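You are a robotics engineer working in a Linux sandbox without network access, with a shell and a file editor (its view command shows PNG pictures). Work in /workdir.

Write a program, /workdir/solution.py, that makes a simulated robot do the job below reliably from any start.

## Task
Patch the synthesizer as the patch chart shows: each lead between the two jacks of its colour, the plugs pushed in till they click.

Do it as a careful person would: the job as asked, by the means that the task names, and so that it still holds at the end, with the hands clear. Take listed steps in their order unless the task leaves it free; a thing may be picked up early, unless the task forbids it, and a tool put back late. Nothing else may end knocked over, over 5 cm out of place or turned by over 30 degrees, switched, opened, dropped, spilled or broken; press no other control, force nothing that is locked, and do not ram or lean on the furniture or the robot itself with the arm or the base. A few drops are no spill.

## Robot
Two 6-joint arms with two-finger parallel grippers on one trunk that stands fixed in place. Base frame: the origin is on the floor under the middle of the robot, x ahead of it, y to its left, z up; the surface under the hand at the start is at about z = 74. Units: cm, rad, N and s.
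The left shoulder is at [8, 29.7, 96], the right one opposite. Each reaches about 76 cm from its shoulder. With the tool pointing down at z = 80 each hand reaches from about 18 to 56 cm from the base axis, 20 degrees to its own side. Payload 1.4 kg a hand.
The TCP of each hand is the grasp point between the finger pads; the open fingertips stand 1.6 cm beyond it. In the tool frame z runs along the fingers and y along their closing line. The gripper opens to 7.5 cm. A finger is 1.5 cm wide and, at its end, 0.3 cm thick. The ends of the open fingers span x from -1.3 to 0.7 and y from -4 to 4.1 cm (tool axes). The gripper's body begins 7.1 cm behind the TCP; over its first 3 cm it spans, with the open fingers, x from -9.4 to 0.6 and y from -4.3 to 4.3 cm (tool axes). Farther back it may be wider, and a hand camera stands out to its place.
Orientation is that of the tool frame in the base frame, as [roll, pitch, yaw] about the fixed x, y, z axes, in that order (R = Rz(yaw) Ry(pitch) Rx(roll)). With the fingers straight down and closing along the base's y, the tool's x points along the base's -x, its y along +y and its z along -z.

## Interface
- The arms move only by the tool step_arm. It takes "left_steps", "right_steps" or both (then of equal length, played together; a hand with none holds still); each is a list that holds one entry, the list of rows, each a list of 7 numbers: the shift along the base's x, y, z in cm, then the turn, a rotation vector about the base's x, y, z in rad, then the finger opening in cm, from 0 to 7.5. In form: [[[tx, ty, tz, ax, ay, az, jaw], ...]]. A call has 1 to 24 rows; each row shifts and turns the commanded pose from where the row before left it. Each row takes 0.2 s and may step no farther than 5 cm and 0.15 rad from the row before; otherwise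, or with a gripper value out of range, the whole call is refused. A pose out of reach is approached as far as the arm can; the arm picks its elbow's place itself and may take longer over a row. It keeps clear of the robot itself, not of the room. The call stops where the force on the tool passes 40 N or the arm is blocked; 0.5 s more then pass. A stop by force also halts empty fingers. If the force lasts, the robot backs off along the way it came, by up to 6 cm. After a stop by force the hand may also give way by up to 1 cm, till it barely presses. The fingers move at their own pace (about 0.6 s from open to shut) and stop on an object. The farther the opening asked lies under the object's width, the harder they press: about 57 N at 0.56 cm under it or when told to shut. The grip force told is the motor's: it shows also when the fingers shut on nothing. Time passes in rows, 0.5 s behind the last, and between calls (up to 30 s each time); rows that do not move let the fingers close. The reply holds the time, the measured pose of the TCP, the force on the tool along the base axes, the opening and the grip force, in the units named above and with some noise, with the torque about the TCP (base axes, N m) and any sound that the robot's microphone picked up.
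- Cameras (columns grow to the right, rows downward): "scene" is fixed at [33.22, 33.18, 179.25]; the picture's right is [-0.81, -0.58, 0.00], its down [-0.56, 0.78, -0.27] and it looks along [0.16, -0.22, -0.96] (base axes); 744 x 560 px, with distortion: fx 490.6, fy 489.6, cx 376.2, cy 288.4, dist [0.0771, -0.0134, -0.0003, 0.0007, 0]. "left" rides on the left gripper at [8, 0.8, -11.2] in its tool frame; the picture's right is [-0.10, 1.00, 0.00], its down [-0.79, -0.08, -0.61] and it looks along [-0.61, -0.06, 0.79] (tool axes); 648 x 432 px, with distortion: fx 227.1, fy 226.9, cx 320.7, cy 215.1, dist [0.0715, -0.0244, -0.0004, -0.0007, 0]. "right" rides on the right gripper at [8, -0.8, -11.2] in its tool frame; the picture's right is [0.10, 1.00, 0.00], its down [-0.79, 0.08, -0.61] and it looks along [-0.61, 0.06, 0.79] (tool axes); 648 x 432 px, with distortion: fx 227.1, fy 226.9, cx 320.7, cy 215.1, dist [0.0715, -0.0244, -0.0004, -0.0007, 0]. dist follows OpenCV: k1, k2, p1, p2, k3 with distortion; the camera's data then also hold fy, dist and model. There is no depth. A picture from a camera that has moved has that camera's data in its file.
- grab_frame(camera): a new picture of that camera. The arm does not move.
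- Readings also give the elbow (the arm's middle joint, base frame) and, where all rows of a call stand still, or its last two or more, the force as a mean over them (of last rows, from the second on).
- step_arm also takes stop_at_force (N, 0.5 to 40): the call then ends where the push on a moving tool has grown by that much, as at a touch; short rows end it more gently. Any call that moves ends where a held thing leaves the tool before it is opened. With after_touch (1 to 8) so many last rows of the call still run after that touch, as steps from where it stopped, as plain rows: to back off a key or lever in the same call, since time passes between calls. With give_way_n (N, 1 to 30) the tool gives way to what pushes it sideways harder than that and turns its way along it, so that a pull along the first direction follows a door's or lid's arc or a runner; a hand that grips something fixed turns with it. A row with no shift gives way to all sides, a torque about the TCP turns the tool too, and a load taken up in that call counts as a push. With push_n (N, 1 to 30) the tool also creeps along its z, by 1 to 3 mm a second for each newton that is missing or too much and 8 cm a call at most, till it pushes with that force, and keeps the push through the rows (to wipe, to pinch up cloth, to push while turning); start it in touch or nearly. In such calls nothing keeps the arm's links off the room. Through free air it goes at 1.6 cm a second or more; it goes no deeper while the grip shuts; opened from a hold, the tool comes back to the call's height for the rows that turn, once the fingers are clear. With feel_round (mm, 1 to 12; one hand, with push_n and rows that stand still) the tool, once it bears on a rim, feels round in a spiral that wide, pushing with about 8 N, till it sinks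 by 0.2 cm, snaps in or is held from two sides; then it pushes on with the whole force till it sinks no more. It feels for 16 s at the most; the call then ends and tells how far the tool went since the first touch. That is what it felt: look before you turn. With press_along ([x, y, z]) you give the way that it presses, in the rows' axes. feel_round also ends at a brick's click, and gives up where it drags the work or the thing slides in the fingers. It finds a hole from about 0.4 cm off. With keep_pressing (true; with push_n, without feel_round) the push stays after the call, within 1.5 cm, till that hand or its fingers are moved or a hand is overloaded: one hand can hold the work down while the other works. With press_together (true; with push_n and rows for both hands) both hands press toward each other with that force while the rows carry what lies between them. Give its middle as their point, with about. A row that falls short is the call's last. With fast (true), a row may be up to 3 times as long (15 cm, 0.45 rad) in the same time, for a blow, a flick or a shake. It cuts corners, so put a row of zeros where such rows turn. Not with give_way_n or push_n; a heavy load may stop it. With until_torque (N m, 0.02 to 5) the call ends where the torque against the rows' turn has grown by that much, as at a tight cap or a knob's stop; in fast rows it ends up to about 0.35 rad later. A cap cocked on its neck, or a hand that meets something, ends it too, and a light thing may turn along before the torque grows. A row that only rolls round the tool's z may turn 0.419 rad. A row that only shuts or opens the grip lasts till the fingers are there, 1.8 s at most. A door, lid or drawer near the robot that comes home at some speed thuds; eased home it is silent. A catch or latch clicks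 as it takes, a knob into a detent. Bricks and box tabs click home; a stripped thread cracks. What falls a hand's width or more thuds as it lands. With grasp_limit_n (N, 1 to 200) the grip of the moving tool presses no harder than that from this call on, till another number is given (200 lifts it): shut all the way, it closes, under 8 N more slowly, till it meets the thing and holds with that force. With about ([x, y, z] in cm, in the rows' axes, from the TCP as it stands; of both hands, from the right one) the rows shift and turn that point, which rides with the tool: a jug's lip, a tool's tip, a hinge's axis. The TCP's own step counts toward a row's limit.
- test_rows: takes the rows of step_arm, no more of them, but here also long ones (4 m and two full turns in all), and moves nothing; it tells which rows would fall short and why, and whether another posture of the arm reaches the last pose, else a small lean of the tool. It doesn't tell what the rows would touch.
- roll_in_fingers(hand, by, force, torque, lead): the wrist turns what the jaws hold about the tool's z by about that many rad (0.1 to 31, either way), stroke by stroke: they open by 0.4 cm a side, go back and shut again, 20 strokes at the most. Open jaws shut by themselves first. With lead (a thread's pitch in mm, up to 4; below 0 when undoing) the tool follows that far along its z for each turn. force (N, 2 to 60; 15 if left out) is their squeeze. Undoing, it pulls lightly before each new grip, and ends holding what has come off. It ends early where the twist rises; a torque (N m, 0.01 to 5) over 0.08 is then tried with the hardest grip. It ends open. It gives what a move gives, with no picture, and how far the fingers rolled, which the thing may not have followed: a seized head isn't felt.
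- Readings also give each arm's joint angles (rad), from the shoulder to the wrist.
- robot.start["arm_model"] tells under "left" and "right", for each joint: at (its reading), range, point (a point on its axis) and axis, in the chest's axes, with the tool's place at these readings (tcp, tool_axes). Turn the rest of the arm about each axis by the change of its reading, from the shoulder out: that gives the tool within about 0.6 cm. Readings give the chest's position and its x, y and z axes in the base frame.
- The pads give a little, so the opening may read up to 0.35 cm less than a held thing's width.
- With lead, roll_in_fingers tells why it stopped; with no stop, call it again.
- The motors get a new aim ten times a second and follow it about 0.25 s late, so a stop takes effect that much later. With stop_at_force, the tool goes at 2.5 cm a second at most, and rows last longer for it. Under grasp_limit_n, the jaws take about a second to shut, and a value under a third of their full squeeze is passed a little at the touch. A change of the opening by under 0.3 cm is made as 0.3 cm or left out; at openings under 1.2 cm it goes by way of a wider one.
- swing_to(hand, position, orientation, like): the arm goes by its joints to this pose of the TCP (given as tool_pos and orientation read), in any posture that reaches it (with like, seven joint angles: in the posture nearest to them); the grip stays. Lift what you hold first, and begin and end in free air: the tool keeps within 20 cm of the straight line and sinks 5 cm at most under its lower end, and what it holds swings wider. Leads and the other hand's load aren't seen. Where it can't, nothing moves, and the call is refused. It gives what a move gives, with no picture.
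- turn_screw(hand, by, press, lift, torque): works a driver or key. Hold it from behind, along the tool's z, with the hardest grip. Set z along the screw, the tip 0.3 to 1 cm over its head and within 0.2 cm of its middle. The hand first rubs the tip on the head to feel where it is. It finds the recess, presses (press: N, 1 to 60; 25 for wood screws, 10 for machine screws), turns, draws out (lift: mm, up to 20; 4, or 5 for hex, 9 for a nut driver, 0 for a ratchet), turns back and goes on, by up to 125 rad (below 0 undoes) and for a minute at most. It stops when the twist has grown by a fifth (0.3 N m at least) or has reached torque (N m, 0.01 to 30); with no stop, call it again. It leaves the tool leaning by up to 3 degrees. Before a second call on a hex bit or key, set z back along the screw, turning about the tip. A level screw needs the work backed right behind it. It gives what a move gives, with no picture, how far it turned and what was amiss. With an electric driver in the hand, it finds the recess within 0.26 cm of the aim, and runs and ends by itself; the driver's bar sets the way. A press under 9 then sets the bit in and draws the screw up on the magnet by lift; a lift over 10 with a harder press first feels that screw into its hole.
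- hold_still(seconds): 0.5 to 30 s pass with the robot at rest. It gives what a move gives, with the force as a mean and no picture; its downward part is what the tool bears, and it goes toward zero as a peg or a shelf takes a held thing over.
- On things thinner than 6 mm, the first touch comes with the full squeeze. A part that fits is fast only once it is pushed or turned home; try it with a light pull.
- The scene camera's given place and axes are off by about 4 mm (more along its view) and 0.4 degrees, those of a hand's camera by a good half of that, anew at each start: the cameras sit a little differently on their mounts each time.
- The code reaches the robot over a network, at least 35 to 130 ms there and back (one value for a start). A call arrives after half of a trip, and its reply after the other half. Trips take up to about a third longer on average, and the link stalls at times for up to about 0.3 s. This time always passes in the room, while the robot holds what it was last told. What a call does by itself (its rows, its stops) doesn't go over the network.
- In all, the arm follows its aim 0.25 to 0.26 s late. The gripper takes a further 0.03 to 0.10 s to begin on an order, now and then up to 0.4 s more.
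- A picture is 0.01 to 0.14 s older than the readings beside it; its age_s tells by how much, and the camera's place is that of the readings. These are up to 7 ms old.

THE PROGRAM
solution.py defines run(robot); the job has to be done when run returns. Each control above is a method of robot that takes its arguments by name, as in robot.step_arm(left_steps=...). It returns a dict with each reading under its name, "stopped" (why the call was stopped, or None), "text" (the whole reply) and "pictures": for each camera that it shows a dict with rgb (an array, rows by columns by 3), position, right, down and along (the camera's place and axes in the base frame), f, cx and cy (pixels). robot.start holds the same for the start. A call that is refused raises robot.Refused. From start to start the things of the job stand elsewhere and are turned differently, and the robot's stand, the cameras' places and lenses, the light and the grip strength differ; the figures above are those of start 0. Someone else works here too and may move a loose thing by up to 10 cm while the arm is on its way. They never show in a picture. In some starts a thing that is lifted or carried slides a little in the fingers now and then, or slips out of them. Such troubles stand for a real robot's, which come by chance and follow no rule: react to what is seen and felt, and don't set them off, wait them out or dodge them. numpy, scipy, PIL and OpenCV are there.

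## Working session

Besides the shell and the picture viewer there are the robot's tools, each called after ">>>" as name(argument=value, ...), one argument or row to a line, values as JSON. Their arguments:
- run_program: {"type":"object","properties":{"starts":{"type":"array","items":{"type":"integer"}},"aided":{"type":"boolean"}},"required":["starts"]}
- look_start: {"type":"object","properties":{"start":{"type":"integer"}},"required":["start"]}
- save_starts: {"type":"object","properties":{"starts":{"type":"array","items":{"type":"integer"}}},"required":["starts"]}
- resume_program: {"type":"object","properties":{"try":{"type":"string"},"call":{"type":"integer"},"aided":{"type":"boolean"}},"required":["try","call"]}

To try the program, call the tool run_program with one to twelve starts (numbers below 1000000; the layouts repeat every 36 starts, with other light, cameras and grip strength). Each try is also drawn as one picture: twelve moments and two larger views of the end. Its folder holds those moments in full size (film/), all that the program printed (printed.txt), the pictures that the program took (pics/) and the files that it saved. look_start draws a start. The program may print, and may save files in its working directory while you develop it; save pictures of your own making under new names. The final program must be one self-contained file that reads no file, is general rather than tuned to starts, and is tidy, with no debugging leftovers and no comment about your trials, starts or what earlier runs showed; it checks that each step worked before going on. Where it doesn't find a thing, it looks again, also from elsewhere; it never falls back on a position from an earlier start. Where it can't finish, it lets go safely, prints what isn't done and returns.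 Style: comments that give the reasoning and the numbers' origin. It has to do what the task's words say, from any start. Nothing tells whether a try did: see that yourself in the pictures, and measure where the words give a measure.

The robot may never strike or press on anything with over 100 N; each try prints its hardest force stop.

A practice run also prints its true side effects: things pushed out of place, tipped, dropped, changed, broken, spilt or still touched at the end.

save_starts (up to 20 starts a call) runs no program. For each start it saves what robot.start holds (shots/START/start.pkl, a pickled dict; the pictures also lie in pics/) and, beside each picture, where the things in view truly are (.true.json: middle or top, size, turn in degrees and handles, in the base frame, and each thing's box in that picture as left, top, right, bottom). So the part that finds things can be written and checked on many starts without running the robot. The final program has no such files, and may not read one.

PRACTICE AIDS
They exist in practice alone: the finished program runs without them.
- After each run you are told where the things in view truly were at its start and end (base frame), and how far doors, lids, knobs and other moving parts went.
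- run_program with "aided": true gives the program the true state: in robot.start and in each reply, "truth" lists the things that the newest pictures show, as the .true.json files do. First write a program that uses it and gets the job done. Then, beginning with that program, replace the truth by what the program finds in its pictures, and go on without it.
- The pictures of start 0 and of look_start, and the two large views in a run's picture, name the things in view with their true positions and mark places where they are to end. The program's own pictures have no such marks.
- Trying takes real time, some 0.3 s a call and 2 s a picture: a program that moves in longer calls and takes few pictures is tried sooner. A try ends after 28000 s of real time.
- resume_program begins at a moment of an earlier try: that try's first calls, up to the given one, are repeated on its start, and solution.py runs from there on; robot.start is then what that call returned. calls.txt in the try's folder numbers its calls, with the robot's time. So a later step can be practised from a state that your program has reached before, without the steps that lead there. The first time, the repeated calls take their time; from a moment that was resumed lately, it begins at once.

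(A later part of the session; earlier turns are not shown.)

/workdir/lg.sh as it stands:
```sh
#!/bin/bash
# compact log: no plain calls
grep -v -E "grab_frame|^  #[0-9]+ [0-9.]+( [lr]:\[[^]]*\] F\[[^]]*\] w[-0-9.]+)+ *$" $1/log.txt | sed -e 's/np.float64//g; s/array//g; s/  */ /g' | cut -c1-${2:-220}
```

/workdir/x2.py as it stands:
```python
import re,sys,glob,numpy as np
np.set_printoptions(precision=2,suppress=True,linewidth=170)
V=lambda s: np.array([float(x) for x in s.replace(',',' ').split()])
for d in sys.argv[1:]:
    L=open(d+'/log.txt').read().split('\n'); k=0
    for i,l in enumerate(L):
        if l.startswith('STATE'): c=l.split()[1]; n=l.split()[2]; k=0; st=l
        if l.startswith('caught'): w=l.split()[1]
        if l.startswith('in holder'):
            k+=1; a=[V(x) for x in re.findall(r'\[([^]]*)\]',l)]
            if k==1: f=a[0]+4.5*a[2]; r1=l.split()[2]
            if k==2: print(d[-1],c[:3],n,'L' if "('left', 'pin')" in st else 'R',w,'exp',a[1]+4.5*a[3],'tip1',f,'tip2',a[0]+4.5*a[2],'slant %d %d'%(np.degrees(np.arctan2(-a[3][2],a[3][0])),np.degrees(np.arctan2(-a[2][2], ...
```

>>> run_program(
  starts=[0,1,2,3,4,5,6,7,8,9,10,11],
)

```text
start 0: the program ran to its end; ended at 322 s after 220 calls; force stops 0; side effects: patch white plug a is still touched; picture: runs/024_start0/film.png
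truly, at the start (base frame, cm): red patch lead middle [48.6, -35.2, 74.3]; red plug middle [45.8, -26.0, 74.7], turned -27.0 degrees; red plug middle [49.9, -25.7, 74.7], turned -56.0 degrees; yellow patch lead middle [42.4, 32.2, 74.3]; yellow plug middle [38.0, 23.0, 74.7], turned -39.0 degrees; yellow plug middle [42.0, 22.0, 74.7], turned -95.0 degrees; green patch lead middle [67.8, -30.3, 74.3]; green plug middle [63.2, -21.3, 74.7], turned -14.0 degrees; green plug middle [67.3, -20.2, 74.7], turned -57.0 degrees; blue patch lead middle [27.7, 27.2, 74.3]; blue plug middle [26.3, 17.2, 74.7], turned -74.0 degrees; blue plug middle [30.5, 17.5, 74.7], turned -17.0 degrees; pink patch lead middle [39.9, -32.1, 74.3]; pink plug middle [37.7, -22.1, 74.7], turned -26.0 degrees; pink plug middle [41.9, -22.1, 74.7], turned -30.0 degrees; purple patch lead middle [48.9, 34.4, 74.3]
truly, at the end (base frame, cm): red patch lead middle [48.6, -35.2, 74.3]; red plug middle [45.8, -26.0, 74.7], turned -27.0 degrees; red plug middle [49.9, -25.7, 74.7], turned -56.0 degrees; yellow patch lead middle [42.4, 32.2, 74.3]; yellow plug middle [38.0, 23.0, 74.7], turned -39.0 degrees; yellow plug middle [42.0, 22.0, 74.7], turned -95.0 degrees; green patch lead middle [67.8, -30.3, 74.3]; green plug middle [63.2, -21.3, 74.7], turned -14.0 degrees; green plug middle [67.3, -20.2, 74.7], turned -57.0 degrees; blue patch lead middle [27.7, 27.2, 74.3]; blue plug middle [26.3, 17.2, 74.7], turned -74.0 degrees; blue plug middle [30.5, 17.5, 74.7], turned -17.0 degrees; pink patch lead middle [39.9, -32.1, 74.3]; pink plug middle [37.7, -22.1, 74.7], turned -36.0 degrees; pink plug middle [41.7, -22.2, 74.7], turned -175.0 degrees; purple patch lead middle [48.9, 34.4, 74.3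]
gave up the right hand cannot reach [ 51. -17.  98.]

start 1: the program ran to its end; ended at 180 s after 119 calls; force stops 0; side effects: none; picture: runs/024_start1/film.png
truly, at the start (base frame, cm): red patch lead middle [43.4, -50.8, 74.4]; red plug middle [42.9, -41.2, 74.7], turned -57.0 degrees; red plug middle [47.1, -41.1, 74.7], turned -19.0 degrees; yellow patch lead middle [34.8, 15.8, 74.3]; yellow plug middle [32.2, 5.9, 74.7], turned 2.0 degrees; yellow plug middle [36.5, 5.9, 74.7], turned -171.0 degrees; green patch lead middle [55.6, -51.0, 74.3]; green plug middle [52.6, -41.3, 74.7], turned -24.0 degrees; green plug middle [56.8, -40.9, 74.7], turned -67.0 degrees; blue patch lead middle [31.5, 3.6, 74.3]; blue plug middle [25.4, -4.5, 74.7], turned -82.0 degrees; blue plug middle [29.1, -6.3, 74.7], turned -46.0 degrees; pink patch lead middle [36.9, -50.6, 74.3]; pink plug middle [33.3, -41.1, 74.7], turned -17.0 degrees; pink plug middle [37.4, -40.5, 74.7], turned -18.0 degrees; purple patch lead middle [46.5, 16.5, 74.3]
truly, at the end (base frame, cm): red patch lead middle [43.4, -50.8, 74.4]; red plug middle [42.9, -41.2, 74.7], turned -57.0 degrees; red plug middle [47.1, -41.1, 74.7], turned -19.0 degrees; yellow patch lead middle [34.8, 15.8, 74.3]; yellow plug middle [32.2, 5.9, 74.7], turned 2.0 degrees; yellow plug middle [36.5, 5.9, 74.7], turned -171.0 degrees; green patch lead middle [36.4, -9.7, 84.2]; green plug middle [37.8, -14.6, 79.8], turned 170.0 degrees; green plug middle [38.0, -5.8, 79.8], turned 33.0 degrees; blue patch lead middle [31.5, 3.6, 74.3]; blue plug middle [25.4, -4.5, 74.7], turned -82.0 degrees; blue plug middle [29.1, -6.3, 74.7], turned -46.0 degrees; pink patch lead middle [36.9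, -50.6, 74.3]; pink plug middle [33.3, -41.1, 74.7], turned -17.0 degrees; pink plug middle [37.4, -40.5, 74.7], turned -18.0 degrees; purple patch lead middle [46.5, 16.5, 74.3]
done 180.1 672

start 2: the program ran to its end; ended at 438 s after 319 calls; force stops 0; side effects: patch white plug a is still touched; patch white lead is still touched; picture: runs/024_start2/film.png
truly, at the start (base frame, cm): red patch lead middle [47.5, -32.6, 74.3]; red plug middle [45.0, -22.8, 74.7], turned -121.0 degrees; red plug middle [49.2, -22.6, 74.7], turned -22.0 degrees; yellow patch lead middle [38.9, 29.7, 74.3]; yellow plug middle [37.0, 19.7, 74.7], turned -23.0 degrees; yellow plug middle [41.2, 19.8, 74.7], turned -79.0 degrees; green patch lead middle [55.4, -31.0, 74.3]; green plug middle [53.0, -21.1, 74.7], turned -28.0 degrees; green plug middle [57.2, -20.9, 74.7], turned -71.0 degrees; blue patch lead middle [28.4, 32.6, 74.3]; blue plug middle [26.3, 22.7, 74.7], turned -78.0 degrees; blue plug middle [30.5, 22.7, 74.7], turned -21.0 degrees; pink patch lead middle [37.2, -32.0, 74.3]; pink plug middle [36.7, -21.9, 74.7], turned -38.0 degrees; pink plug middle [40.9, -22.6, 74.7], turned -33.0 degrees; purple patch lead middle [48.6, 31.5, 74.3]
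truly, at the end (base frame, cm): red patch lead middle [47.5, -32.6, 74.3]; red plug middle [45.0, -22.8, 74.7], turned -121.0 degrees; red plug middle [49.2, -22.6, 74.7], turned -22.0 degrees; yellow patch lead middle [38.9, 29.7, 74.3]; yellow plug middle [37.0, 19.7, 74.7], turned -23.0 degrees; yellow plug middle [41.2, 19.8, 74.7], turned -79.0 degrees; green patch lead middle [55.4, -31.0, 74.3]; green plug middle [53.0, -21.1, 74.7], turned -28.0 degrees; green plug middle [57.2, -20.9, 74.7], turned -71.0 degrees; blue patch lead middle [28.4, 32.6, 74.3]; blue plug middle [26.3, 22.7, 74.7], turned -78.0 degrees; blue plug middle [30.5, 22.7, 74.7], turned -21.0 degrees; pink patch lead middle [37.2, -32.0, 74.3]; pink plug middle [36.7, -21.9, 74.7], turned -48.0 degrees; pink plug middle [40.8, -22.6, 74.7], turned -38.0 degrees; purple patch lead middle [48.6, 31.5, 74.3]
gave up the plug does not click into FILTER OUT

start 3: the program ran to its end; ended at 489 s after 357 calls; force stops 0; side effects: patch red plug b is still touched; patch red plug a is still touched; patch red lead is still touched; picture: runs/024_start3/film.png
truly, at the start (base frame, cm): red patch lead middle [50.2, -32.3, 74.4]; red plug middle [47.8, -22.2, 74.7], turned -175.0 degrees; red plug middle [51.6, -22.5, 74.7], turned 177.0 degrees; yellow patch lead middle [40.2, 33.7, 74.3]; yellow plug middle [38.9, 23.6, 74.7], turned -21.0 degrees; yellow plug middle [43.0, 23.9, 74.7], turned -76.0 degrees; green patch lead middle [55.4, -32.4, 74.6]; green plug middle [56.3, -22.5, 74.7], turned 164.0 degrees; green plug middle [60.3, -23.2, 74.7], turned 164.0 degrees; blue patch lead middle [33.4, 27.5, 74.3]; blue plug middle [31.0, 17.6, 74.7], turned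 -80.0 degrees; blue plug middle [35.2, 17.5, 74.7], turned -23.0 degrees; pink patch lead middle [40.9, -32.3, 74.3]; pink plug middle [38.4, -22.5, 74.7], turned -28.0 degrees; pink plug middle [42.6, -22.3, 74.7], turned -23.0 degrees; purple patch lead middle [50.4, 35.0, 74.3]
truly, at the end (base frame, cm): red patch lead middle [46.6, 6.8, 94.2]; red plug middle [45.5, -1.9, 97.1], turned 89.0 degrees; red plug middle [50.1, 9.6, 84.3], turned -70.0 degrees; yellow patch lead middle [40.2, 33.7, 74.3]; yellow plug middle [38.9, 23.6, 74.7], turned -21.0 degrees; yellow plug middle [43.0, 23.9, 74.7], turned -76.0 degrees; green patch lead middle [51.8, -28.4, 74.3]; green plug middle [57.1, -19.7, 74.7], turned -67.0 degrees; green plug middle [60.2, -22.6, 74.7], turned -167.0 degrees; blue patch lead middle [33.4, 27.5, 74.3]; blue plug middle [31.0, 17.6, 74.7], turned -80.0 degrees; blue plug middle [35.2, 17.5, 74.7], turned -23.0 degrees; pink patch lead middle [40.9, -32.3, 74.3]; pink plug middle [38.4, -22.5, 74.7], turned -28.0 degrees; pink plug middle [42.6, -22.3, 74.7], turned -23.0 degrees; purple patch lead middle [50.4, 35.0, 74.3]
gave up the plug does not click into SEQ PITCH

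start 4: the program ran to its end; ended at 389 s after 291 calls; force stops 0; side effects: patch white plug a is still touched; patch white plug b is still touched; patch white lead is still touched; picture: runs/024_start4/film.png
truly, at the start (base frame, cm): red patch lead middle [48.6, -41.9, 75.1]; red plug middle [48.2, -32.0, 74.7], turned 10.0 degrees; red plug middle [51.9, -33.1, 74.7], turned -24.0 degrees; yellow patch lead middle [41.2, 27.4, 74.3]; yellow plug middle [38.3, 17.6, 74.7], turned -30.0 degrees; yellow plug middle [42.5, 17.2, 74.7], turned -85.0 degrees; green patch lead middle [66.1, -29.5, 74.3]; green plug middle [62.3, -20.0, 74.7], turned -19.0 degrees; green plug middle [66.4, -19.3, 74.7], turned -62.0 degrees; blue patch lead middle [30.0, 24.1, 74.3]; blue plug middle [29.1, 14.0, 74.7], turned -72.0 degrees; blue plug middle [33.3, 14.5, 74.7], turned -15.0 degrees; pink patch lead middle [40.8, -38.2, 74.3]; pink plug middle [37.6, -28.5, 74.7], turned -114.0 degrees; pink plug middle [41.9, -28.2, 74.7], turned -16.0 degrees; purple patch lead middle [50.5, 27.2, 74.3]
truly, at the end (base frame, cm): red patch lead middle [48.6, -41.9, 75.1]; red plug middle [48.2, -32.0, 74.7], turned 10.0 degrees; red plug middle [51.9, -33.1, 74.7], turned -24.0 degrees; yellow patch lead middle [41.2, 27.4, 74.3]; yellow plug middle [42.5, 17.2, 74.7], turned -85.0 degrees; green patch lead middle [66.1, -29.5, 74.3]; green plug middle [62.3, -20.0, 74.7], turned -19.0 degrees; green plug middle [66.4, -19.3, 74.7], turned -62.0 degrees; blue patch lead middle [30.0, 24.1, 74.3]; pink patch lead middle [41.0, -38.2, 74.3]; purple patch lead middle [50.5, 27.2, 74.3]; purple plug middle [46.9, 17.7, 74.7], turned -33.0 degrees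; purple plug middle [51.0, 17.1, 74.7], turned -89.0 degrees; orange patch lead middle [61.4, 16.6, 74.3]; orange plug middle [61.9, 6.4, 74.7], turned -10.0 degrees; orange plug middle [65.9, 7.5, 74.7], turned -66.0 degrees
gave up the plug does not click into AMP IN

start 5: the program ran to its end; ended at 179 s after 132 calls; force stops 0; side effects: none; picture: runs/024_start5/film.png
truly, at the start (base frame, cm): red patch lead middle [54.0, -30.5, 74.3]; red plug middle [51.3, -21.6, 74.7], turned -15.0 degrees; red plug middle [55.5, -21.0, 74.7], turned -13.0 degrees; yellow patch lead middle [40.4, 23.9, 74.3]; yellow plug middle [34.3, 15.7, 74.7], turned -64.0 degrees; yellow plug middle [38.2, 13.9, 74.7], turned -160.0 degrees; green patch lead middle [65.5, -26.3, 74.3]; green plug middle [66.9, -16.3, 74.7], turned -49.0 degrees; green plug middle [70.9, -17.7, 74.7], turned -92.0 degrees; blue patch lead middle [32.6, 40.8, 74.3]; blue plug middle [34.8, 30.9, 74.7], turned -36.0 degrees; blue plug middle [38.6, 32.6, 74.7], turned 2.0 degrees; pink patch lead middle [44.1, -31.0, 74.3]; pink plug middle [42.9, -21.0, 74.7], turned -46.0 degrees; pink plug middle [46.9, -22.0, 74.7], turned -161.0 degrees; purple patch lead middle [47.2, 38.3, 74.3]
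truly, at the end (base frame, cm): red patch lead middle [54.0, -30.5, 74.3]; red plug middle [51.3, -21.6, 74.7], turned -15.0 degrees; red plug middle [55.5, -21.0, 74.7], turned -13.0 degrees; yellow patch lead middle [52.3, 10.2, 82.4]; yellow plug middle [53.4, 16.5, 79.8], turned 19.0 degrees; yellow plug middle [55.7, 2.9, 79.8], turned 136.0 degrees; green patch lead middle [65.5, -26.3, 74.3]; green plug middle [66.9, -16.3, 74.7], turned -49.0 degrees; green plug middle [70.9, -17.7, 74.7], turned -92.0 degrees; blue patch lead middle [32.6, 40.8, 74.3]; blue plug middle [34.8, 30.9, 74.7], turned -36.0 degrees; blue plug middle [38.6, 32.6, 74.7], turned 2.0 degrees; pink patch lead middle [44.1, -31.0, 74.3]; pink plug middle [42.9, -21.0, 74.7], turned -46.0 degrees; pink plug middle [46.9, -22.0, 74.7], turned -161.0 degrees; purple patch lead middle [47.2, 38.3, 74.3]
done 179.1 707

start 6: the program ran to its end; ended at 211 s after 151 calls; force stops 1, the hardest at 40 N; side effects: patch white plug b is still touched; patch white plug a is still touched; patch white lead is still touched; picture: runs/024_start6/film.png
truly, at the start (base frame, cm): red patch lead middle [49.0, -34.6, 74.3]; red plug middle [46.6, -25.2, 74.7], turned -16.0 degrees; red plug middle [50.8, -24.8, 74.7], turned -14.0 degrees; yellow patch lead middle [39.7, 35.4, 74.3]; yellow plug middle [38.5, 25.3, 74.7], turned -23.0 degrees; yellow plug middle [42.7, 25.7, 74.7], turned -67.0 degrees; green patch lead middle [56.2, -33.1, 74.3]; green plug middle [55.5, -23.0, 74.7], turned -35.0 degrees; green plug middle [59.7, -23.5, 74.7], turned -79.0 degrees; blue patch lead middle [31.2, 34.5, 74.3]; blue plug middle [29.5, 24.5, 74.7], turned -77.0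 degrees; blue plug middle [33.7, 24.6, 74.7], turned -20.0 degrees; pink patch lead middle [39.1, -36.1, 74.3]; pink plug middle [36.5, -26.6, 74.7], turned -22.0 degrees; pink plug middle [40.6, -26.7, 74.7], turned -140.0 degrees; purple patch lead middle [49.2, 32.0, 74.3]
truly, at the end (base frame, cm): red patch lead middle [49.0, -34.6, 74.3]; red plug middle [50.8, -24.8, 74.7], turned -14.0 degrees; yellow patch lead middle [39.7, 35.4, 74.3]; green patch lead middle [56.2, -33.1, 74.3]; green plug middle [55.5, -23.0, 74.7], turned -35.0 degrees; green plug middle [59.7, -23.5, 74.7], turned -79.0 degrees; pink patch lead middle [39.1, -36.1, 74.3]; pink plug middle [40.6, -26.7, 74.7], turned -140.0 degrees; purple patch lead middle [49.2, 32.0, 74.3]; purple plug middle [47.7, 21.9, 74.7], turned -22.0 degrees; purple plug middle [51.9, 22.1, 74.7], turned -77.0 degrees; orange patch lead middle [58.5, 32.4, 74.3]; orange plug middle [57.8, 22.3, 74.7], turned -17.0 degrees; orange plug middle [62.0, 22.8, 74.7], turned -73.0 degrees; white patch lead middle [44.5, -10.2, 104.2]; white plug middle [43.1, 0.2, 104.5], turned 57.0 degrees
gave up the right hand cannot reach [ 49. -13.  90.]

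start 7: the program ran to its end; ended at 420 s after 293 calls; force stops 0; side effects: patch blue plug b is still touched; patch blue lead is still touched; picture: runs/024_start7/film.png
truly, at the start (base frame, cm): red patch lead middle [44.2, -35.7, 74.3]; red plug middle [41.5, -27.0, 74.7], turned -13.0 degrees; red plug middle [45.7, -26.3, 74.7], turned -9.0 degrees; yellow patch lead middle [31.7, 29.6, 74.3]; yellow plug middle [32.0, 19.4, 74.7], turned -10.0 degrees; yellow plug middle [36.1, 20.4, 74.7], turned -76.0 degrees; green patch lead middle [58.8, -24.1, 74.3]; green plug middle [57.9, -14.0, 74.7], turned -36.0 degrees; green plug middle [62.1, -14.5, 74.7], turned -79.0 degrees; blue patch lead middle [36.4, 40.7, 74.3]; blue plug middle [34.7, 30.8, 74.7], turned -159.0 degrees; blue plug middle [38.8, 30.9, 74.7], turned -4.0 degrees; pink patch lead middle [33.9, -34.1, 74.3]; pink plug middle [32.7, -24.0, 74.7], turned -35.0 degrees; pink plug middle [36.9, -24.4, 74.7], turned -30.0 degrees; purple patch lead middle [46.9, 28.6, 74.3]
truly, at the end (base frame, cm): red patch lead middle [44.2, -35.7, 74.3]; red plug middle [41.5, -27.0, 74.7], turned -13.0 degrees; red plug middle [45.7, -26.3, 74.7], turned -9.0 degrees; yellow patch lead middle [31.7, 29.6, 74.3]; yellow plug middle [32.0, 19.4, 74.7], turned -23.0 degrees; yellow plug middle [36.1, 20.4, 74.7], turned -37.0 degrees; green patch lead middle [58.8, -24.1, 74.3]; green plug middle [57.9, -14.0, 74.7], turned -36.0 degrees; green plug middle [62.1, -14.5, 74.7], turned -79.0 degrees; blue patch lead middle [35.0, -0.3, 86.3]; blue plug middle [38.6, -8.4, 79.8], turned -149.0 degrees; blue plug middle [36.6, 6.4, 83.2], turned -13.0 degrees; pink patch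 lead middle [33.9, -34.1, 74.3]; pink plug middle [32.7, -24.0, 74.7], turned -35.0 degrees; pink plug middle [36.9, -24.4, 74.7], turned -30.0 degrees; purple patch lead middle [46.9, 28.6, 74.3]
gave up the plug does not click into OSC OUT

start 8: the program ran to its end; ended at 464 s after 336 calls; force stops 0; side effects: patch white plug a is still touched; patch white lead is still touched; picture: runs/024_start8/film.png
truly, at the start (base frame, cm): red patch lead middle [47.8, -37.8, 74.3]; red plug middle [47.1, -27.6, 74.7], turned -129.0 degrees; red plug middle [51.2, -28.2, 74.7], turned -33.0 degrees; yellow patch lead middle [38.7, 29.1, 74.3]; yellow plug middle [38.3, 19.0, 74.7], turned -15.0 degrees; yellow plug middle [42.4, 19.7, 74.7], turned -71.0 degrees; green patch lead middle [60.7, -37.4, 74.3]; green plug middle [59.1, -27.3, 74.7], turned -32.0 degrees; green plug middle [63.3, -27.5, 74.7], turned -75.0 degrees; blue patch lead middle [30.0, 29.6, 74.3]; blue plug middle [26.7, 20.0, 74.7], turned -85.0 degrees; blue plug middle [30.9, 19.5, 74.7], turned -28.0 degrees; pink patch lead middle [41.7, -38.4, 74.3]; pink plug middle [37.8, -29.0, 74.7], turned -17.0 degrees; pink plug middle [42.0, -28.2, 74.7], turned -20.0 degrees; purple patch lead middle [48.1, 30.3, 74.3]
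truly, at the end (base frame, cm): red patch lead middle [47.8, -37.8, 74.3]; red plug middle [47.1, -27.6, 74.7], turned -129.0 degrees; red plug middle [51.2, -28.2, 74.7], turned -33.0 degrees; yellow patch lead middle [38.7, 29.1, 74.3]; yellow plug middle [38.3, 19.0, 74.7], turned -15.0 degrees; yellow plug middle [42.4, 19.7, 74.7], turned -71.0 degrees; green patch lead middle [60.7, -37.4, 74.3]; green plug middle [59.1, -27.3, 74.7], turned -32.0 degrees; green plug middle [63.3, -27.5, 74.7], turned -75.0 degrees; blue patch lead middle [30.0, 29.6, 74.3]; blue plug middle [26.7, 20.0, 74.7], turned -85.0 degrees; blue plug middle [30.9, 19.5, 74.7], turned -28.0 degrees; pink patch lead middle [41.7, -38.4, 74.3]; pink plug middle [37.8, -29.0, 74.7], turned -34.0 degrees; pink plug middle [42.0, -28.2, 74.7], turned -21.0 degrees; purple patch lead middle [48.1, 30.3, 74.3]
gave up the plug does not click into FILTER OUT

start 9: the program ran to its end; ended at 454 s after 345 calls; force stops 0; side effects: none; picture: runs/024_start9/film.png
truly, at the start (base frame, cm): red patch lead middle [43.8, -29.4, 74.3]; red plug middle [41.1, -19.8, 74.7], turned -14.0 degrees; red plug middle [45.3, -19.4, 74.7], turned -12.0 degrees; yellow patch lead middle [33.0, 39.3, 74.7]; yellow plug middle [31.2, 29.6, 74.8], turned 0.0 degrees; yellow plug middle [35.1, 29.7, 74.7], turned 16.0 degrees; green patch lead middle [50.9, -25.8, 74.3]; green plug middle [48.6, -15.8, 74.7], turned -27.0 degrees; green plug middle [52.8, -15.8, 74.7], turned -72.0 degrees; blue patch lead middle [22.1, 31.8, 74.3]; blue plug middle [22.7, 21.7, 74.7], turned -63.0 degrees; blue plug middle [26.7, 22.8, 74.7], turned -7.0 degrees; pink patch lead middle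 [36.2, -27.4, 74.3]; pink plug middle [32.3, -18.0, 74.7], turned -25.0 degrees; pink plug middle [36.4, -17.2, 74.7], turned -15.0 degrees; purple patch lead middle [44.3, 36.5, 74.3]
truly, at the end (base frame, cm): red patch lead middle [43.8, -29.4, 74.3]; red plug middle [41.1, -19.8, 74.7], turned -14.0 degrees; red plug middle [45.3, -19.4, 74.7], turned -12.0 degrees; yellow patch lead middle [33.0, 39.3, 74.7]; yellow plug middle [31.2, 29.6, 74.8], turned 0.0 degrees; yellow plug middle [35.1, 29.7, 74.7], turned 16.0 degrees; green patch lead middle [50.9, -25.8, 74.3]; green plug middle [48.6, -15.8, 74.7], turned -27.0 degrees; green plug middle [52.8, -15.8, 74.7], turned -72.0 degrees; blue patch lead middle [22.1, 31.8, 74.3]; blue plug middle [22.7, 21.7, 74.7], turned -63.0 degrees; blue plug middle [26.7, 22.8, 74.7], turned -7.0 degrees; pink patch lead middle [36.2, -27.4, 74.3]; pink plug middle [32.3, -18.0, 74.7], turned -25.0 degrees; pink plug middle [36.4, -17.2, 74.7], turned -15.0 degrees; purple patch lead middle [38.9, 3.2, 83.8]
done 453.8 1850

start 10: the program ran to its end; ended at 435 s after 251 calls; force stops 0; side effects: patch white plug a is still touched; patch white plug b is still touched; patch white lead is still touched; picture: runs/024_start10/film.png
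truly, at the start (base frame, cm): red patch lead middle [43.4, -45.1, 74.3]; red plug middle [40.7, -35.6, 74.7], turned -36.0 degrees; red plug middle [44.9, -35.6, 74.7], turned -85.0 degrees; yellow patch lead middle [34.2, 23.5, 74.3]; yellow plug middle [31.7, 13.6, 74.7], turned -27.0 degrees; yellow plug middle [35.9, 13.4, 74.7], turned -83.0 degrees; green patch lead middle [52.3, -47.4, 74.3]; green plug middle [50.2, -37.4, 74.7], turned -30.0 degrees; green plug middle [54.4, -37.4, 74.7], turned -72.0 degrees; blue patch lead middle [25.9, 21.2, 74.3]; blue plug middle [24.0, 11.2, 74.7], turned -77.0 degrees; blue plug middle [28.2, 11.3, 74.7], turned -20.0 degrees; pink patch lead middle [24.4, -32.4, 74.3]; pink plug middle [24.6, -22.2, 74.7], turned -61.0 degrees; pink plug middle [28.7, -23.2, 74.7], turned -47.0 degrees; purple patch lead middle [42.3, 19.6, 74.3]
truly, at the end (base frame, cm): red patch lead middle [43.4, -45.1, 74.3]; red plug middle [40.7, -35.6, 74.7], turned -36.0 degrees; red plug middle [44.9, -35.6, 74.7], turned -85.0 degrees; yellow patch lead middle [34.2, 23.5, 74.3]; yellow plug middle [31.7, 13.6, 74.7], turned -27.0 degrees; yellow plug middle [35.9, 13.4, 74.7], turned -83.0 degrees; green patch lead middle [52.3, -47.4, 74.3]; green plug middle [50.2, -37.4, 74.7], turned -30.0 degrees; green plug middle [54.4, -37.4, 74.7], turned -72.0 degrees; blue patch lead middle [25.9, 21.2, 74.3]; blue plug middle [24.0, 11.2, 74.7], turned -77.0 degrees; blue plug middle [28.2, 11.3, 74.7], turned -20.0 degrees; pink patch lead middle [24.6, -32.5, 74.3]; pink plug middle [24.6, -22.2, 74.7], turned -30.0 degrees; pink plug middle [28.7, -23.2, 74.7], turned -21.0 degrees; purple patch lead middle [42.3, 19.6, 74.3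]
gave up the plug does not click into AMP IN

start 11: the program ran to its end; ended at 480 s after 317 calls; force stops 0; side effects: patch pink plug a is still touched; patch pink lead is still touched; picture: runs/024_start11/film.png
truly, at the start (base frame, cm): red patch lead middle [46.4, -26.3, 74.3]; red plug middle [45.1, -16.2, 74.7], turned -128.0 degrees; red plug middle [49.3, -16.6, 74.7], turned -28.0 degrees; yellow patch lead middle [40.3, 36.5, 74.3]; yellow plug middle [38.1, 26.4, 74.7], turned -88.0 degrees; yellow plug middle [42.4, 26.7, 74.7], turned -20.0 degrees; green patch lead middle [54.7, -26.3, 74.3]; green plug middle [53.6, -16.2, 74.7], turned -35.0 degrees; green plug middle [57.8, -16.6, 74.7], turned -78.0 degrees; blue patch lead middle [32.3, 29.1, 74.3]; blue plug middle [28.5, 19.7, 74.7], turned -89.0 degrees; blue plug middle [32.6, 19.0, 74.7], turned -32.0 degrees; pink patch lead middle [35.4, -15.6, 74.3]; pink plug middle [28.6, -8.0, 74.7], turned 2.0 degrees; pink plug middle [32.2, -5.9, 74.7], turned 6.0 degrees; purple patch lead middle [47.4, 40.1, 74.3]
truly, at the end (base frame, cm): red patch lead middle [46.4, -26.3, 74.3]; red plug middle [45.1, -16.2, 74.7], turned -128.0 degrees; red plug middle [49.3, -16.6, 74.7], turned -28.0 degrees; yellow patch lead middle [40.3, 36.5, 74.3]; yellow plug middle [38.1, 26.4, 74.7], turned -88.0 degrees; yellow plug middle [42.4, 26.7, 74.7], turned -20.0 degrees; green patch lead middle [54.7, -26.3, 74.3]; green plug middle [53.6, -16.2, 74.7], turned -35.0 degrees; green plug middle [57.8, -16.6, 74.7], turned -78.0 degrees; blue patch lead middle [32.3, 29.1, 74.3]; blue plug middle [28.5, 19.7, 74.7], turned -89.0 degrees; blue plug middle [32.6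, 19.0, 74.7], turned -32.0 degrees; pink patch lead middle [48.7, 9.6, 85.0]; pink plug middle [47.6, 12.1, 83.5], turned -121.0 degrees; pink plug middle [50.3, 8.1, 79.8], turned -45.0 degrees; purple patch lead middle [47.4, 40.1, 74.3]
gave up the plug does not click into OSC WIDTH
```

```bash
cd /workdir; for s in 1 5 3; do echo == $s; ./lg.sh runs/024_start$s 150 | grep -v -E "^swing|^locate|^drift|^steer|push_n|seconds" | head -62; done
```

```text
== 1
STATE green 0 [('left', None), ('right', None)] t 0 real 0
lying green [((1.04), ([ 52.85, -43.75, 74.7 ])), ((1.03), ([ 57.06, -43.46, 74.7 ]))]
lying green [((1.05), ([ 52.25, -43.65, 74.7 ])), ((1.04), ([ 56.35, -43.31, 74.7 ]))]
picked 1.25 [0.03 0.05 0.96]
STATE green 9 [('left', None), ('right', 'across')] t 17.5 real 28
moved [ 0.41 -0.83 1.05] lean 113.30216684803872
caught 0.51
STATE green 23 [('left', 'pin'), ('right', 'across')] t 42.7 real 108
STATE green 26 [('left', 'pin'), ('right', None)] t 49.6 real 133
in holder 1.28 [-4.03 0.43 2.88] [-3.94 0. 1.93] [ 0.91 0.02 -0.41] [ 0.9 -0. -0.44]
in holder 1.2 [-4.38 0.02 2.82] [-3.94 0. 1.93] [ 0.92 0.05 -0.39] [ 0.9 -0. -0.44]
taken 1.25 [1.77 0. 4.88] [0.42 0. 0.91] [1.73 0. 4.89]
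STATE green 35 [('left', None), ('right', 'barrel')] t 60.4 real 165
moved [-0.26 0.1 0. ] lean 111.99283574669002
caught 0.5
STATE green 47 [('left', 'pin'), ('right', 'barrel')] t 76.1 real 210
slide 1.11 [-0.11 0.14 -0.08]
touch 1.03 height 0.25 model [ 0. -0.05 0. ] seen [ 0.42 -0.02 0. ] [-0.01 -0.03 -1. ]
touch 1.04 height -0.03 model [ 0.09 -0.01 0. ] seen [0.26 0.01 0. ] [-0.02 -0.03 -1. ]
touch 1.08 height -0.1 model [0.1 0.02 0. ] seen [-0.29 0.05 0.01] [-0.08 -0.03 -1. ]
pushed 2.77 [-0.34 0.05 -2.77] snap
STATE green 75 [('left', 'pin'), ('right', None)] t 106.3 real 354
in holder 1.3 [-3.73 0.13 2.38] [-4.05 0. 1.43] [ 0.86 0.02 -0.51] [ 0.94 0. -0.33]
in holder 1.22 [-3.82 0.01 2.31] [-4.05 0. 1.43] [ 0.86 0.02 -0.52] [ 0.94 0. -0.33]
taken 1.26 [1.72 0. 4.88] [0.42 0. 0.91] [1.73 0. 4.89]
STATE green 84 [('left', None), ('right', 'barrel')] t 118.8 real 397
slide 0.95 [-0.2 0.05 -0.14]
touch 1.02 height 0.07 model [ 0.02 -0.07 0. ] seen [-0.19 0.01 0.01] [-0.07 -0.01 -1. ]
pushed 0.15 [ 0.02 -0.31 -0.01] 
touch 0.99 height 0.08 model [0.07 0.04 0. ] seen [0.42 0.17 0. ] [-0.05 -0.05 -1. ]
touch 0.99 height -0.66 model [-0.05 -0. 0. ] seen [-0.37 -0.02 -0. ] [-0.02 -0.05 -1. ]
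touch 1.02 height 0.53 model [-0.24 0. 0. ] seen [-0.24 0. 0. ] [-0.07 -0.05 -1. ]
pushed 2.87 [-0.43 0.06 -2.31] snap
done 180.1 672
== 5
STATE yellow 0 [('left', None), ('right', None)] t 0 real 0
lying yellow [((1.14), ([34.64, 16.62, 74.7 ])), ((1.11), ([38.47, 14.94, 74.7 ]))]
lying yellow [((1.18), ([34.14, 16.57, 74.7 ])), ((1.18), ([37.84, 14.75, 74.7 ])), ((1.02), ([37.88, 14.82, 74.7 ]))]
picked 1.24 [-0.01 -0.09 1.01]
STATE yellow 8 [('left', 'across'), ('right', None)] t 14.0 real 23
moved [0.12 0.3 0.04] lean 116.37016560914108
caught 0.51
STATE yellow 22 [('left', 'across'), ('right', 'pin')] t 38.0 real 98
STATE yellow 25 [('left', None), ('right', 'pin')] t 44.6 real 121
in holder 1.25 [-3.44 -0.15 2.73] [-3.8 -0. 2.02] [ 0.89 -0.01 -0.46] [ 0.89 0. -0.46]
in holder 1.21 [-4.06 0.5 2.72] [-3.8 -0. 2.02] [ 0.89 0. -0.46] [ 0.89 0. -0.46]
taken 1.27 [1.89 0. 4.78] [0.45 0. 0.89] [1.9 0. 4.81]
STATE yellow 34 [('left', 'barrel'), ('right', None)] t 54.7 real 156
moved [-0.14 -0.08 -0.43] lean 117.21979950319111
caught 0.51
STATE yellow 46 [('left', 'barrel'), ('right', 'pin')] t 69.6 real 203
slide 1.15 [-0.04 -0.08 -0.03]
touch 1.18 height -0.28 model [0.09 0.06 0. ] seen [-0.21 -0.03 0. ] [-0.01 -0.01 -1. ]
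pushed 2.83 [-0.15 -0.18 -3.18] snap
STATE yellow 58 [('left', None), ('right', 'pin')] t 97.3 real 329
in holder 1.25 [-4.2 -0.24 1.81] [-4.19 0. 0.83] [ 0.98 -0.01 -0.2 ] [ 0.98 -0. -0.2 ]
in holder 1.2 [-4.74 0.2 1.58] [-4.19 0. 0.83] [ 0.98 -0.02 -0.2 ] [ 0.98 -0. -0.2 ]
taken 1.27 [1.8 0. 4.8] [0.45 0. 0.89] [1.9 0. 4.81]
STATE yellow 67 [('left', 'barrel'), ('right', None)] t 108.8 real 373
slide 1.05 [-0.08 -0.11 -0.06]
touch 1.0 height -1.06 model [-0.02 0.08 0. ] seen [-0.88 0. 0. ] [-0.04 -0.01 -1. ]
touch 0.98 height 0.26 model [-0.78 -0. 0. ] seen [-0.86 0.02 -0.02] [-0.13 0.01 -0.99]
touch 0.98 height -0.25 model [0.27 0.72 0. ] seen [-0. 0.75 -0.01] [-0.15 0.06 -0.99]
pushed 0.3 [-0.21 0.83 -0.41] 
touch 1.06 height 0.51 model [-0.01 -0.06 0. ] seen [ 0.67 -0.03 0.01] [ 0.08 -0.03 -1. ]
touch 1.09 height 0.22 model [-0.06 -0.15 0. ] seen [ 0.33 -0.19 -0.01] [ 0.06 -0.03 -1. ]
touch 1.09 height -0.21 model [-0.02 -0.02 0. ] seen [-0.48 -0.06 -0. ] [ 0.04 -0.04 -1. ]
pushed 2.83 [-0.62 -0.27 -2.88] snap
done 179.1 707
== 3
STATE red 0 [('left', None), ('right', None)] t 0 real 0
lying red [((1.18), ([ 52.09, -23.35, 74.7 ])), ((1.18), ([ 48.41, -23.13, 74.7 ]))]
lying red [((1.13), ([ 48.22, -23.25, 74.7 ])), ((1.13), ([ 51.89, -23.54, 74.7 ]))]
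picked 1.24 [0.03 0.02 1.11]
STATE red 9 [('left', None), ('right', 'across')] t 17.2 real 31
moved [-0.19 -0.09 -0.11] lean 117.67760473235057
caught 0.48
STATE red 23 [('left', 'pin'), ('right', 'across')] t 41.9 real 115
STATE red 26 [('left', 'pin'), ('right', None)] t 48.3 real 141
moved [-0.03 -0.04 -0.25] lean 118.43385071685802
caught 0.48
STATE red 39 [('left', 'pin'), ('right', 'pin')] t 65.2 real 197
STATE red 42 [('left', None), ('right', 'pin')] t 71.8 real 222
in holder 1.29 [-4.55 0.01 1.02] [-4.53 0. 0.44] [ 1. -0.01 -0.1 ] [ 0.99 -0. -0.12]
in holder 1.19 [-4.79 0.23 0.86] [-4.53 0. 0.44] [ 1. -0.01 -0.1 ] [ 0.99 -0. -0.12]
taken 1.28 [1.7 0. 4.9] [0.42 0. 0.91] [1.73 0. 4.89]
STATE red 51 [('left', 'barrel'), ('right', None)] t 82.2 real 252
moved [-0.68 -0.28 -1.38] lean 117.22527655358724
caught 0.52
STATE red 70 [('left', 'barrel'), ('right', 'pin')] t 119.0 real 405
slide 1.17 [-0.09 -0.05 -0.07]
touch 0.96 height -1.08 model [-0.14 0.01 0. ] seen [-0.91 -0.02 0. ] [-0.04 -0.01 -1. ]
touch 1.05 height 0.3 model [-0.8 -0.03 0. ] seen [-1.09 -0.28 0.01] [-0.16 -0.06 -0.99]
touch 0.99 height -0.15 model [1.64 0.25 0. ] seen [1.38 0.23 0.01] [-0.19 -0.08 -0.98]
pushed 0.24 [ 1.26 0.38 -0.29] 
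touch 1.08 height 0.35 model [-0.08 -0.04 0. ] seen [0.4 0.19 0. ] [ 0.1 -0.02 -1. ]
touch 1.11 height -0.01 model [ 0.07 -0. 0. ] seen [0.22 0.2 0.02] [ 0.14 0.03 -0.99]
touch 1.11 height 0.02 model [-0.1 -0.06 0. ] seen [ 0.18 -0.21 0.01] [ 0.15 0. -0.99]
pushed 0.14 [ 0.5 -0.48 -0.05] 
red lead: the plug does not click into SEQ PITCH
STATE red 125 [('left', 'barrel'), ('right', 'pin')] t 195.6 real 802
inspected 1.06 [1.59 0. 5.26] [ 1.9 -0.05 4.31] [ 0.47 -0. 0.88] [ 0.38 -0.01 0.92]
slide 1.17 [-0.04 -0.07 -0.03]
touch 0.98 height -1.1 model [ 0.16 -0.03 0. ] seen [-0.53 -0.09 0. ] [-0.01 -0.01 -1. ]
touch 0.95 height -0.44 model [-0.4 -0.07 0. ] seen [-0.99 0.02 0. ] [-0.08 -0.01 -1. ]
touch 0.99 height 0.19 model [-0.89 0.08 0. ] seen [-1.11 0.11 -0.04] [-0.14 0.02 -0.99]
pushed 0.92 [-1.37 -0.02 -1.03] 
touch 1.11 height 0.73 model [ 0.14 -0.01 0. ] seen [ 0.77 -0.1 -0. ] [-0. -0. -1.]
touch 1.15 height 0.05 model [-0.09 0.04 0. ] seen [0.31 0.03 0. ] [ 0.03 -0. -1. ]
touch 1.17 height 0.01 model [-0.07 0.02 0. ] seen [-0.28 0.03 -0. ] [-0.01 -0. -1. ]
pushed 0.06 [-0.26 -0.42 -0.03] 
red lead: the plug does not click into SEQ PITCH
STATE red 191 [('left', 'barrel'), ('right', 'pin')] t 270.7 real 1137
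inspected 1.07 [ 1.42 -0.01 5.35] [ 1.93 -0.03 4.54] [ 0.44 -0. 0.9 ] [ 0.45 -0. 0.89]
slide 1.12 [-0.06 -0.07 -0.04]
touch 0.98 height -1.02 model [ 0.21 -0.08 0. ] seen [-0.4 -0.09 0. ] [-0.03 -0.05 -1. ]
touch 1.15 height 0.44 model [-0.08 0.03 0. ] seen [-0.44 0.05 -0. ] [-0.05 -0.05 -1. ]
touch 1.13 height 0.08 model [0.13 0.04 0. ] seen [ 0.34 0.02 -0. ] [-0.02 -0.05 -1. ]
pushed 0.11 [ 0.4 -0.41 -0.08] 
touch 1.16 height 0.01 model [-0.02 0.03 0. ] seen [-0.23 0.05 0.01] [-0.08 -0.04 -1. ]
pushed 0.04 [-0.05 -0.45 -0.03] 
red lead: the plug does not click into SEQ PITCH
STATE red 237 [('left', 'barrel'), ('right', 'pin')] t 340.4 real 1491
inspected 1.05 [1.41 0. 5.34] [ 1.87 -0.04 4.59] [ 0.44 -0. 0.9 ] [ 0.44 -0. 0.9 ]
slide 1.12 [-0.09 -0.07 -0.06]
touch 0.97 height -1.04 model [0.23 0. 0. ] seen [-0.48 -0.01 0. ] [-0.04 -0.05 -1. ]
touch 1.16 height 0.48 model [-0.18 0.01 0. ] seen [-0.4 0.02 0. ] [-0.07 -0.05 -1. ]
touch 1.13 height 0.07 model [ 0.02 -0.05 0. ] seen [ 0.14 -0.05 -0. ] [-0.05 -0.04 -1. ]
pushed 0.1 [ 0.09 -0.44 0. ] 
touch 1.13 height 0.05 model [-0.09 -0.06 0. ] seen [-0.27 -0.02 0.01] [-0.08 -0.04 -1. ]
touch 1.15 height 0.4 model [-0.19 0.01 0. ] seen [ 0.42 -0.17 0.01] [-0.18 -0.08 -0.98]
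touch 1.21 height 0.06 model [-0.04 -0.04 0. ] seen [-0.08 0.02 0.01] [-0.21 -0.07 -0.98]
```

```bash
cd /workdir; for s in 0 1 2 3 4 5 6 7 8 9 10 11; do echo == $s; ./lg.sh runs/024_start$s 150 | awk '/^taken/{f=1;n=0; t=$0} /^slide/{if(f)sl=$0} /^steer/{st=$0} /^touch/{if(f&&n<1){print "  ",sl,$0}; n++} /^pushed/{if(f){print "      n="n,$0}; f=0} /^caught/{if($2<0.44)print} /lead:/{if($0!~/click/)print}' ; done; python3 x2.py runs/024_start*
```

```text
== 0
   slide 0.57 [-0.22 0.05 -0.15] touch 0.56 height -0.17 model [ 0.1 -0.01 0. ] seen [-0.12 0.02 0. ] [-0.03 0.01 -1. ]
      n=1 pushed 0.14 [ 0.18 0.42 -0.29] 
white lead: the fingers missed the barrel
white lead: the fingers missed the barrel
white lead: the right hand cannot reach [ 51. -17. 98.]
== 1
   slide 1.11 [-0.11 0.14 -0.08] touch 1.03 height 0.25 model [ 0. -0.05 0. ] seen [ 0.42 -0.02 0. ] [-0.01 -0.03 -1. ]
      n=3 pushed 2.77 [-0.34 0.05 -2.77] snap
   slide 0.95 [-0.2 0.05 -0.14] touch 1.02 height 0.07 model [ 0.02 -0.07 0. ] seen [-0.19 0.01 0.01] [-0.07 -0.01 -1. ]
      n=1 pushed 0.15 [ 0.02 -0.31 -0.01] 
== 2
white lead: the plug has shifted in the fingers
   slide 0.51 [0.17 0.07 0.12] touch 0.63 height -0.67 model [ 0.26 -0.01 0. ] seen [-0.28 -0.07 0. ] [-0.05 -0.02 -1. ]
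      n=3 pushed 0.13 [-0.28 0.29 -0.07] 
   slide 0.91 [-0.15 0.09 -0.11] touch 0.86 height -0.89 model [ 0.01 -0.13 0. ] seen [-0.31 -0.06 0. ] [ 0.01 -0.02 -1. ]
      n=3 pushed 0.08 [ 1.42 0.29 -0.11] 
== 3
   slide 1.17 [-0.09 -0.05 -0.07] touch 0.96 height -1.08 model [-0.14 0.01 0. ] seen [-0.91 -0.02 0. ] [-0.04 -0.01 -1. ]
      n=3 pushed 0.24 [ 1.26 0.38 -0.29] 
== 4
white lead: the plug has shifted in the fingers
   slide 0.54 [ 0.1 -0.01 0.07] touch 0.56 height -0.68 model [ 0.28 -0.02 0. ] seen [ 0.44 0.02 -0. ] [-0.01 -0. -1. ]
      n=3 pushed 0.16 [-0.29 0.29 -0.18] 
== 5
   slide 1.15 [-0.04 -0.08 -0.03] touch 1.18 height -0.28 model [0.09 0.06 0. ] seen [-0.21 -0.03 0. ] [-0.01 -0.01 -1. ]
      n=1 pushed 2.83 [-0.15 -0.18 -3.18] snap
   slide 1.05 [-0.08 -0.11 -0.06] touch 1.0 height -1.06 model [-0.02 0.08 0. ] seen [-0.88 0. 0. ] [-0.04 -0.01 -1. ]
      n=3 pushed 0.3 [-0.21 0.83 -0.41] 
== 6
   slide 0.56 [-0.18 -0.08 -0.12] touch 0.59 height 0.04 model [-0.01 -0.06 0. ] seen [-0.33 -0.15 0. ] [-0. -0.02 -1. ]
      n=3 pushed 0.19 [-0.15 0.28 -0.27] 
white lead: the right hand cannot reach [ 50. -13. 81.]
white lead: the right hand cannot reach [ 48. -14. 90.]
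white lead: the right hand cannot reach [ 49. -13. 90.]
white lead: the right hand cannot reach [ 49. -13. 90.]
== 7
   slide 0.98 [0.02 0.11 0.02] touch 0.96 height 0.03 model [0.02 0.01 0. ] seen [-0.1 0.12 -0. ] [ 0. 0.01 -1. ]
      n=1 pushed 1.87 [-0.08 -0.21 -1.86] 
blue lead: the right hand cannot reach [ 35. -19. 98.]
   slide 1.07 [0. 0.08 0.01] touch 0.97 height -0.77 model [-0.11 -0.11 0. ] seen [-0.83 0.09 0.01] [ 0.06 0.02 -1. ]
      n=3 pushed 0.3 [-0.9 0.16 -0.4 ] 
== 8
   slide 0.44 [-0.12 0.26 -0.09] touch 0.51 height -0.2 model [0.11 0.01 0. ] seen [-0.32 -0.06 0. ] [ 0.02 0.03 -1. ]
      n=3 pushed 0.17 [-0.24 0.34 -0.2 ] 
white lead: the plug has shifted in the fingers
   slide 0.56 [0.32 0.03 0.24] touch 0.57 height -0.74 model [0.3 0.01 0. ] seen [-0.37 -0.04 0.01] [ 0. -0.06 -1. ]
      n=3 pushed 0.54 [-1.65 -0.67 -0.56] 
== 9
purple lead: the plug has shifted in the fingers
   slide 1.07 [-0.05 -0.08 -0.04] touch 0.96 height -0.84 model [0.19 0.03 0. ] seen [-0.88 -0.14 0. ] [-0.02 -0.03 -1. ]
      n=3 pushed 0.15 [ 0.22 0.12 -0.06] 
   slide 1.04 [ 0.01 -0.1 0. ] touch 1.0 height -0.98 model [0.04 0.06 0. ] seen [-0.89 0.02 0. ] [ 0. 0.03 -1. ]
      n=3 pushed 0.1 [-0.93 0.43 -0.1 ] 
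== 10
   slide 0.58 [0.22 0.05 0.15] touch 0.53 height -0.16 model [-0.1 -0.05 0. ] seen [-0.27 -0.04 0. ] [-0.01 -0.01 -1. ]
      n=3 pushed 0.13 [-0.2 0.18 -0.18] 
== 11
   slide 1.12 [-0.21 -0.02 -0.15] touch 1.1 height -0.26 model [ 0.15 -0.04 0. ] seen [-0.18 -0.02 0.01] [-0.06 0.01 -1. ]
      n=1 pushed 0.11 [ 0.06 -0.07 -0.37] 
   slide 1.11 [ 0.13 -0.03 0.09] touch 0.99 height -1.04 model [0.08 0.04 0. ] seen [-0.93 0.06 0. ] [ 0.02 0.03 -1. ]
      n=3 pushed 0.98 [ 1.04 0.65 -1.13] 
0 whi 26 L 0.49 exp [ 0.24  0.   -0.14] tip1 [ 0.57 -0.33 -0.33] tip2 [ 0.58 -0.41 -0.26] slant 22 20 0.59 0.49
0 whi 196 L 0.49 exp [ 0.18  0.   -0.15] tip1 [0.13 0.08 0.29] tip2 [-1.55  0.07 -2.5 ] slant 28 55 0.53 0.5
0 whi 207 L 0.49 exp [ 0.18  0.   -0.15] tip1 [ 0.85 -0.01 -0.24] tip2 [-0.22 -0.53 -0.22] slant 28 9 0.6 0.57
1 gre 26 L 0.51 exp [ 0.11  0.   -0.05] tip1 [0.06 0.52 1.03] tip2 [-0.24  0.24  1.06] slant 26 22 1.28 1.2
1 gre 75 L 0.5 exp [ 0.18  0.   -0.06] tip1 [0.14 0.22 0.08] tip2 [ 0.05  0.1  -0.03] slant 19 31 1.3 1.22
0 whi 30 L 0.46 exp [ 0.09  0.   -0.1 ] tip1 [ 0.89 -0.36  0.41] tip2 [ 0.76 -0.58  0.58] slant 24 18 0.54 0.55
1 pin 29 R 0.49 exp [ 0.11  0.   -0.22] tip1 [ 0.52 -0.07  0.69] tip2 [0.39 0.55 0.17] slant 23 23 1.17 1.09
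1 pin 111 R 0.47 exp [ 0.03  0.   -0.04] tip1 [0.03 0.27 0.31] tip2 [-0.11  0.36  0.16] slant 0 10 1.2 1.13
2 whi 25 L 0.49 exp [ 0.16  0.   -0.05] tip1 [ 0.28 -0.06  0.65] tip2 [ 0.48 -0.19  0.24] slant 28 28 0.55 0.51
2 whi 146 L 0.46 exp [-0.04  0.   -0.12] tip1 [-0.48 -0.78 -0.57] tip2 [1.57 0.67 0.4 ] slant 15 21 0.55 0.53
3 red 42 R 0.48 exp [-0.08  0.   -0.1 ] tip1 [-0.05 -0.03  0.57] tip2 [-0.29  0.18  0.41] slant 6 5 1.29 1.19
4 whi 25 L 0.52 exp [ 0.12  0.   -0.07] tip1 [ 1.16 -0.04  0.4 ] tip2 [ 0.78 -0.24 -0.02] slant 29 27 0.55 0.51
5 yel 25 R 0.51 exp [ 0.21  0.   -0.05] tip1 [ 0.56 -0.2   0.66] tip2 [-0.05  0.5   0.65] slant 27 27 1.25 1.21
5 yel 58 R 0.51 exp [ 0.22  0.   -0.07] tip1 [ 0.21 -0.28  0.91] tip2 [-0.33  0.11  0.68] slant 11 11 1.25 1.2
6 whi 25 L 0.51 exp [ 0.25  0.   -0.07] tip1 [ 0.42 -0.12 -0.36] tip2 [ 0.18 -0.53 -0.4 ] slant 27 26 0.61 0.52
7 blu 26 R 0.5 exp [ 0.15  0.   -0.23] tip1 [0.44 0.1  0.79] tip2 [-0.04  0.59  0.69] slant 28 26 1.31 1.27
7 blu 67 R 0.5 exp [ 0.22  0.   -0.04] tip1 [ 0.24 -0.02  0.84] tip2 [0.14 0.02 0.86] slant 21 19 1.31 1.24
8 whi 28 L 0.51 exp [ 0.16  0.   -0.17] tip1 [ 0.46 -0.16  0.61] tip2 [ 0.21 -0.84  0.32] slant 28 28 0.55 0.54
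8 whi 206 L 0.51 exp [ 0.1   0.   -0.08] tip1 [ 0.38 -0.33  0.28] tip2 [ 0.45 -0.29  0.12] slant 16 18 0.56 0.56
9 pur 27 R 0.51 exp [ 0.21  0.   -0.02] tip1 [ 0.52 -0.07  0.2 ] tip2 [ 0.47  0.37 -0.04] slant 27 28 1.29 1.19
9 pur 187 R 0.51 exp [ 0.14 -0.   -0.09] tip1 [ 0.53 -0.04  0.28] tip2 [0.35 0.06 0.24] slant 23 22 1.29 1.18
```

```bash
cd /workdir; for s in 11 7; do grep -A12 -m1 "^touch" runs/024_start$s/log.txt | grep -v grab| cut -c1-420; echo; done; grep -h feel_round runs/024_start*/log.txt | sed -e "s/.*press_along': \[0, 0, -1\]}//" | sed -e "s/'the right tool went.*//; s/'the left tool went.*//; s/(left hand)//; s/(right hand)//" | cut -c1-130 | sort | uniq -c
```

```text
touch 1.1 height -0.26 model [ 0.15 -0.04  0.  ] seen [-0.18 -0.02  0.01] [-0.06  0.01 -1.  ]
  #64 115.3 l:[47.8, 8.05, 83.93] F[1.5, -1.0, 10.9] w1.27 {'push_n': 22, 'feel_round': 8, 'press_along': [0, 0, -1]} {'the left tool went since the first touch': '[-0.22, 0.02, -0.05]'}
pushed 0.11 [ 0.06 -0.07 -0.37] 
  #65 116.5 l:[46.75, 8.28, 85.64] F[4.7, -3.1, -0.1] w1.27  
drift 15 [-0.07 -0.14  0.06]
steer [ 1.62 -0.3  -0.7 ]
  #67 117.8 l:[48.34, 8.12, 84.98] F[-3.8, 1.3, 0.0] w1.27  
drift 15 [-0.08 -0.13  0.  ]
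steer [-0.03 -0.1  -0.04]
  #69 118.8 l:[48.37, 8.01, 84.96] F[2.2, -0.2, 1.4] w1.27  

touch 0.96 height 0.03 model [0.02 0.01 0.  ] seen [-0.1   0.12 -0.  ] [ 0.    0.01 -1.  ]
  #60 96.3 l:[37.87, -8.18, 82.63] F[3.1, -2.7, 3.9] w1.27 {'push_n': 22, 'feel_round': 8, 'press_along': [0, 0, -1]} {'stopped': 'stopped in row 2 (left hand): it sank and bears again, or is held from two sides; the commanded pose is now the measured one', 'the left tool went since the first touch': '[-0.2, -0.01, -1.93]', 'stopped in row 2 (left hand)': 'it sank and bears again, or is held from two sides; the comma
pushed 1.87 [-0.08 -0.21 -1.86] 
  #61 97.7 l:[37.98, -8.31, 82.7] F[0.1, -1.1, 1.2] w2.27  
  #62 98.7 l:[38.04, -8.36, 83.02] F[-2.2, 4.5, -0.3] w2.27  
  #63 99.5 l:[37.94, -8.29, 83.26] F[2.3, -2.1, -1.9] w2.27  
  #64 100.6 l:[37.93, -8.26, 83.26] F[1.2, -2.2, 0.0] w1.27  
  #65 103.6 l:[37.86, -8.13, 81.63] F[-5.3, 5.6, 28.3] w1.27 {'push_n': 28, 'press_along': [0, 0, -1]} {'heard': 'snap'}
pushed again 2.86 snap
  #66 105.7 l:[37.98, -8.31, 82.13] F[0.0, -0.5, -0.2] w2.77  
  #67 107.1 l:[37.81, -8.23, 86.9] F[1.3, -1.4, -2.2] w2.77  
STATE blue 67 [('left', None), ('right', 'pin')] t 107.1 real 362
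  #68 110.7 l:[29.93, -3.95, 104.58] F[0.9, 0.2, 2.3] w3.38 r:[40.08, -12.03, 99.19] F[-1.5, -0.7, -1.2] w0.5  

     70  {
     20  {'stopped': 'stopped in row 2 : it sank and bears again, or is held from two sides; the commanded pose is now the measured one', 
```

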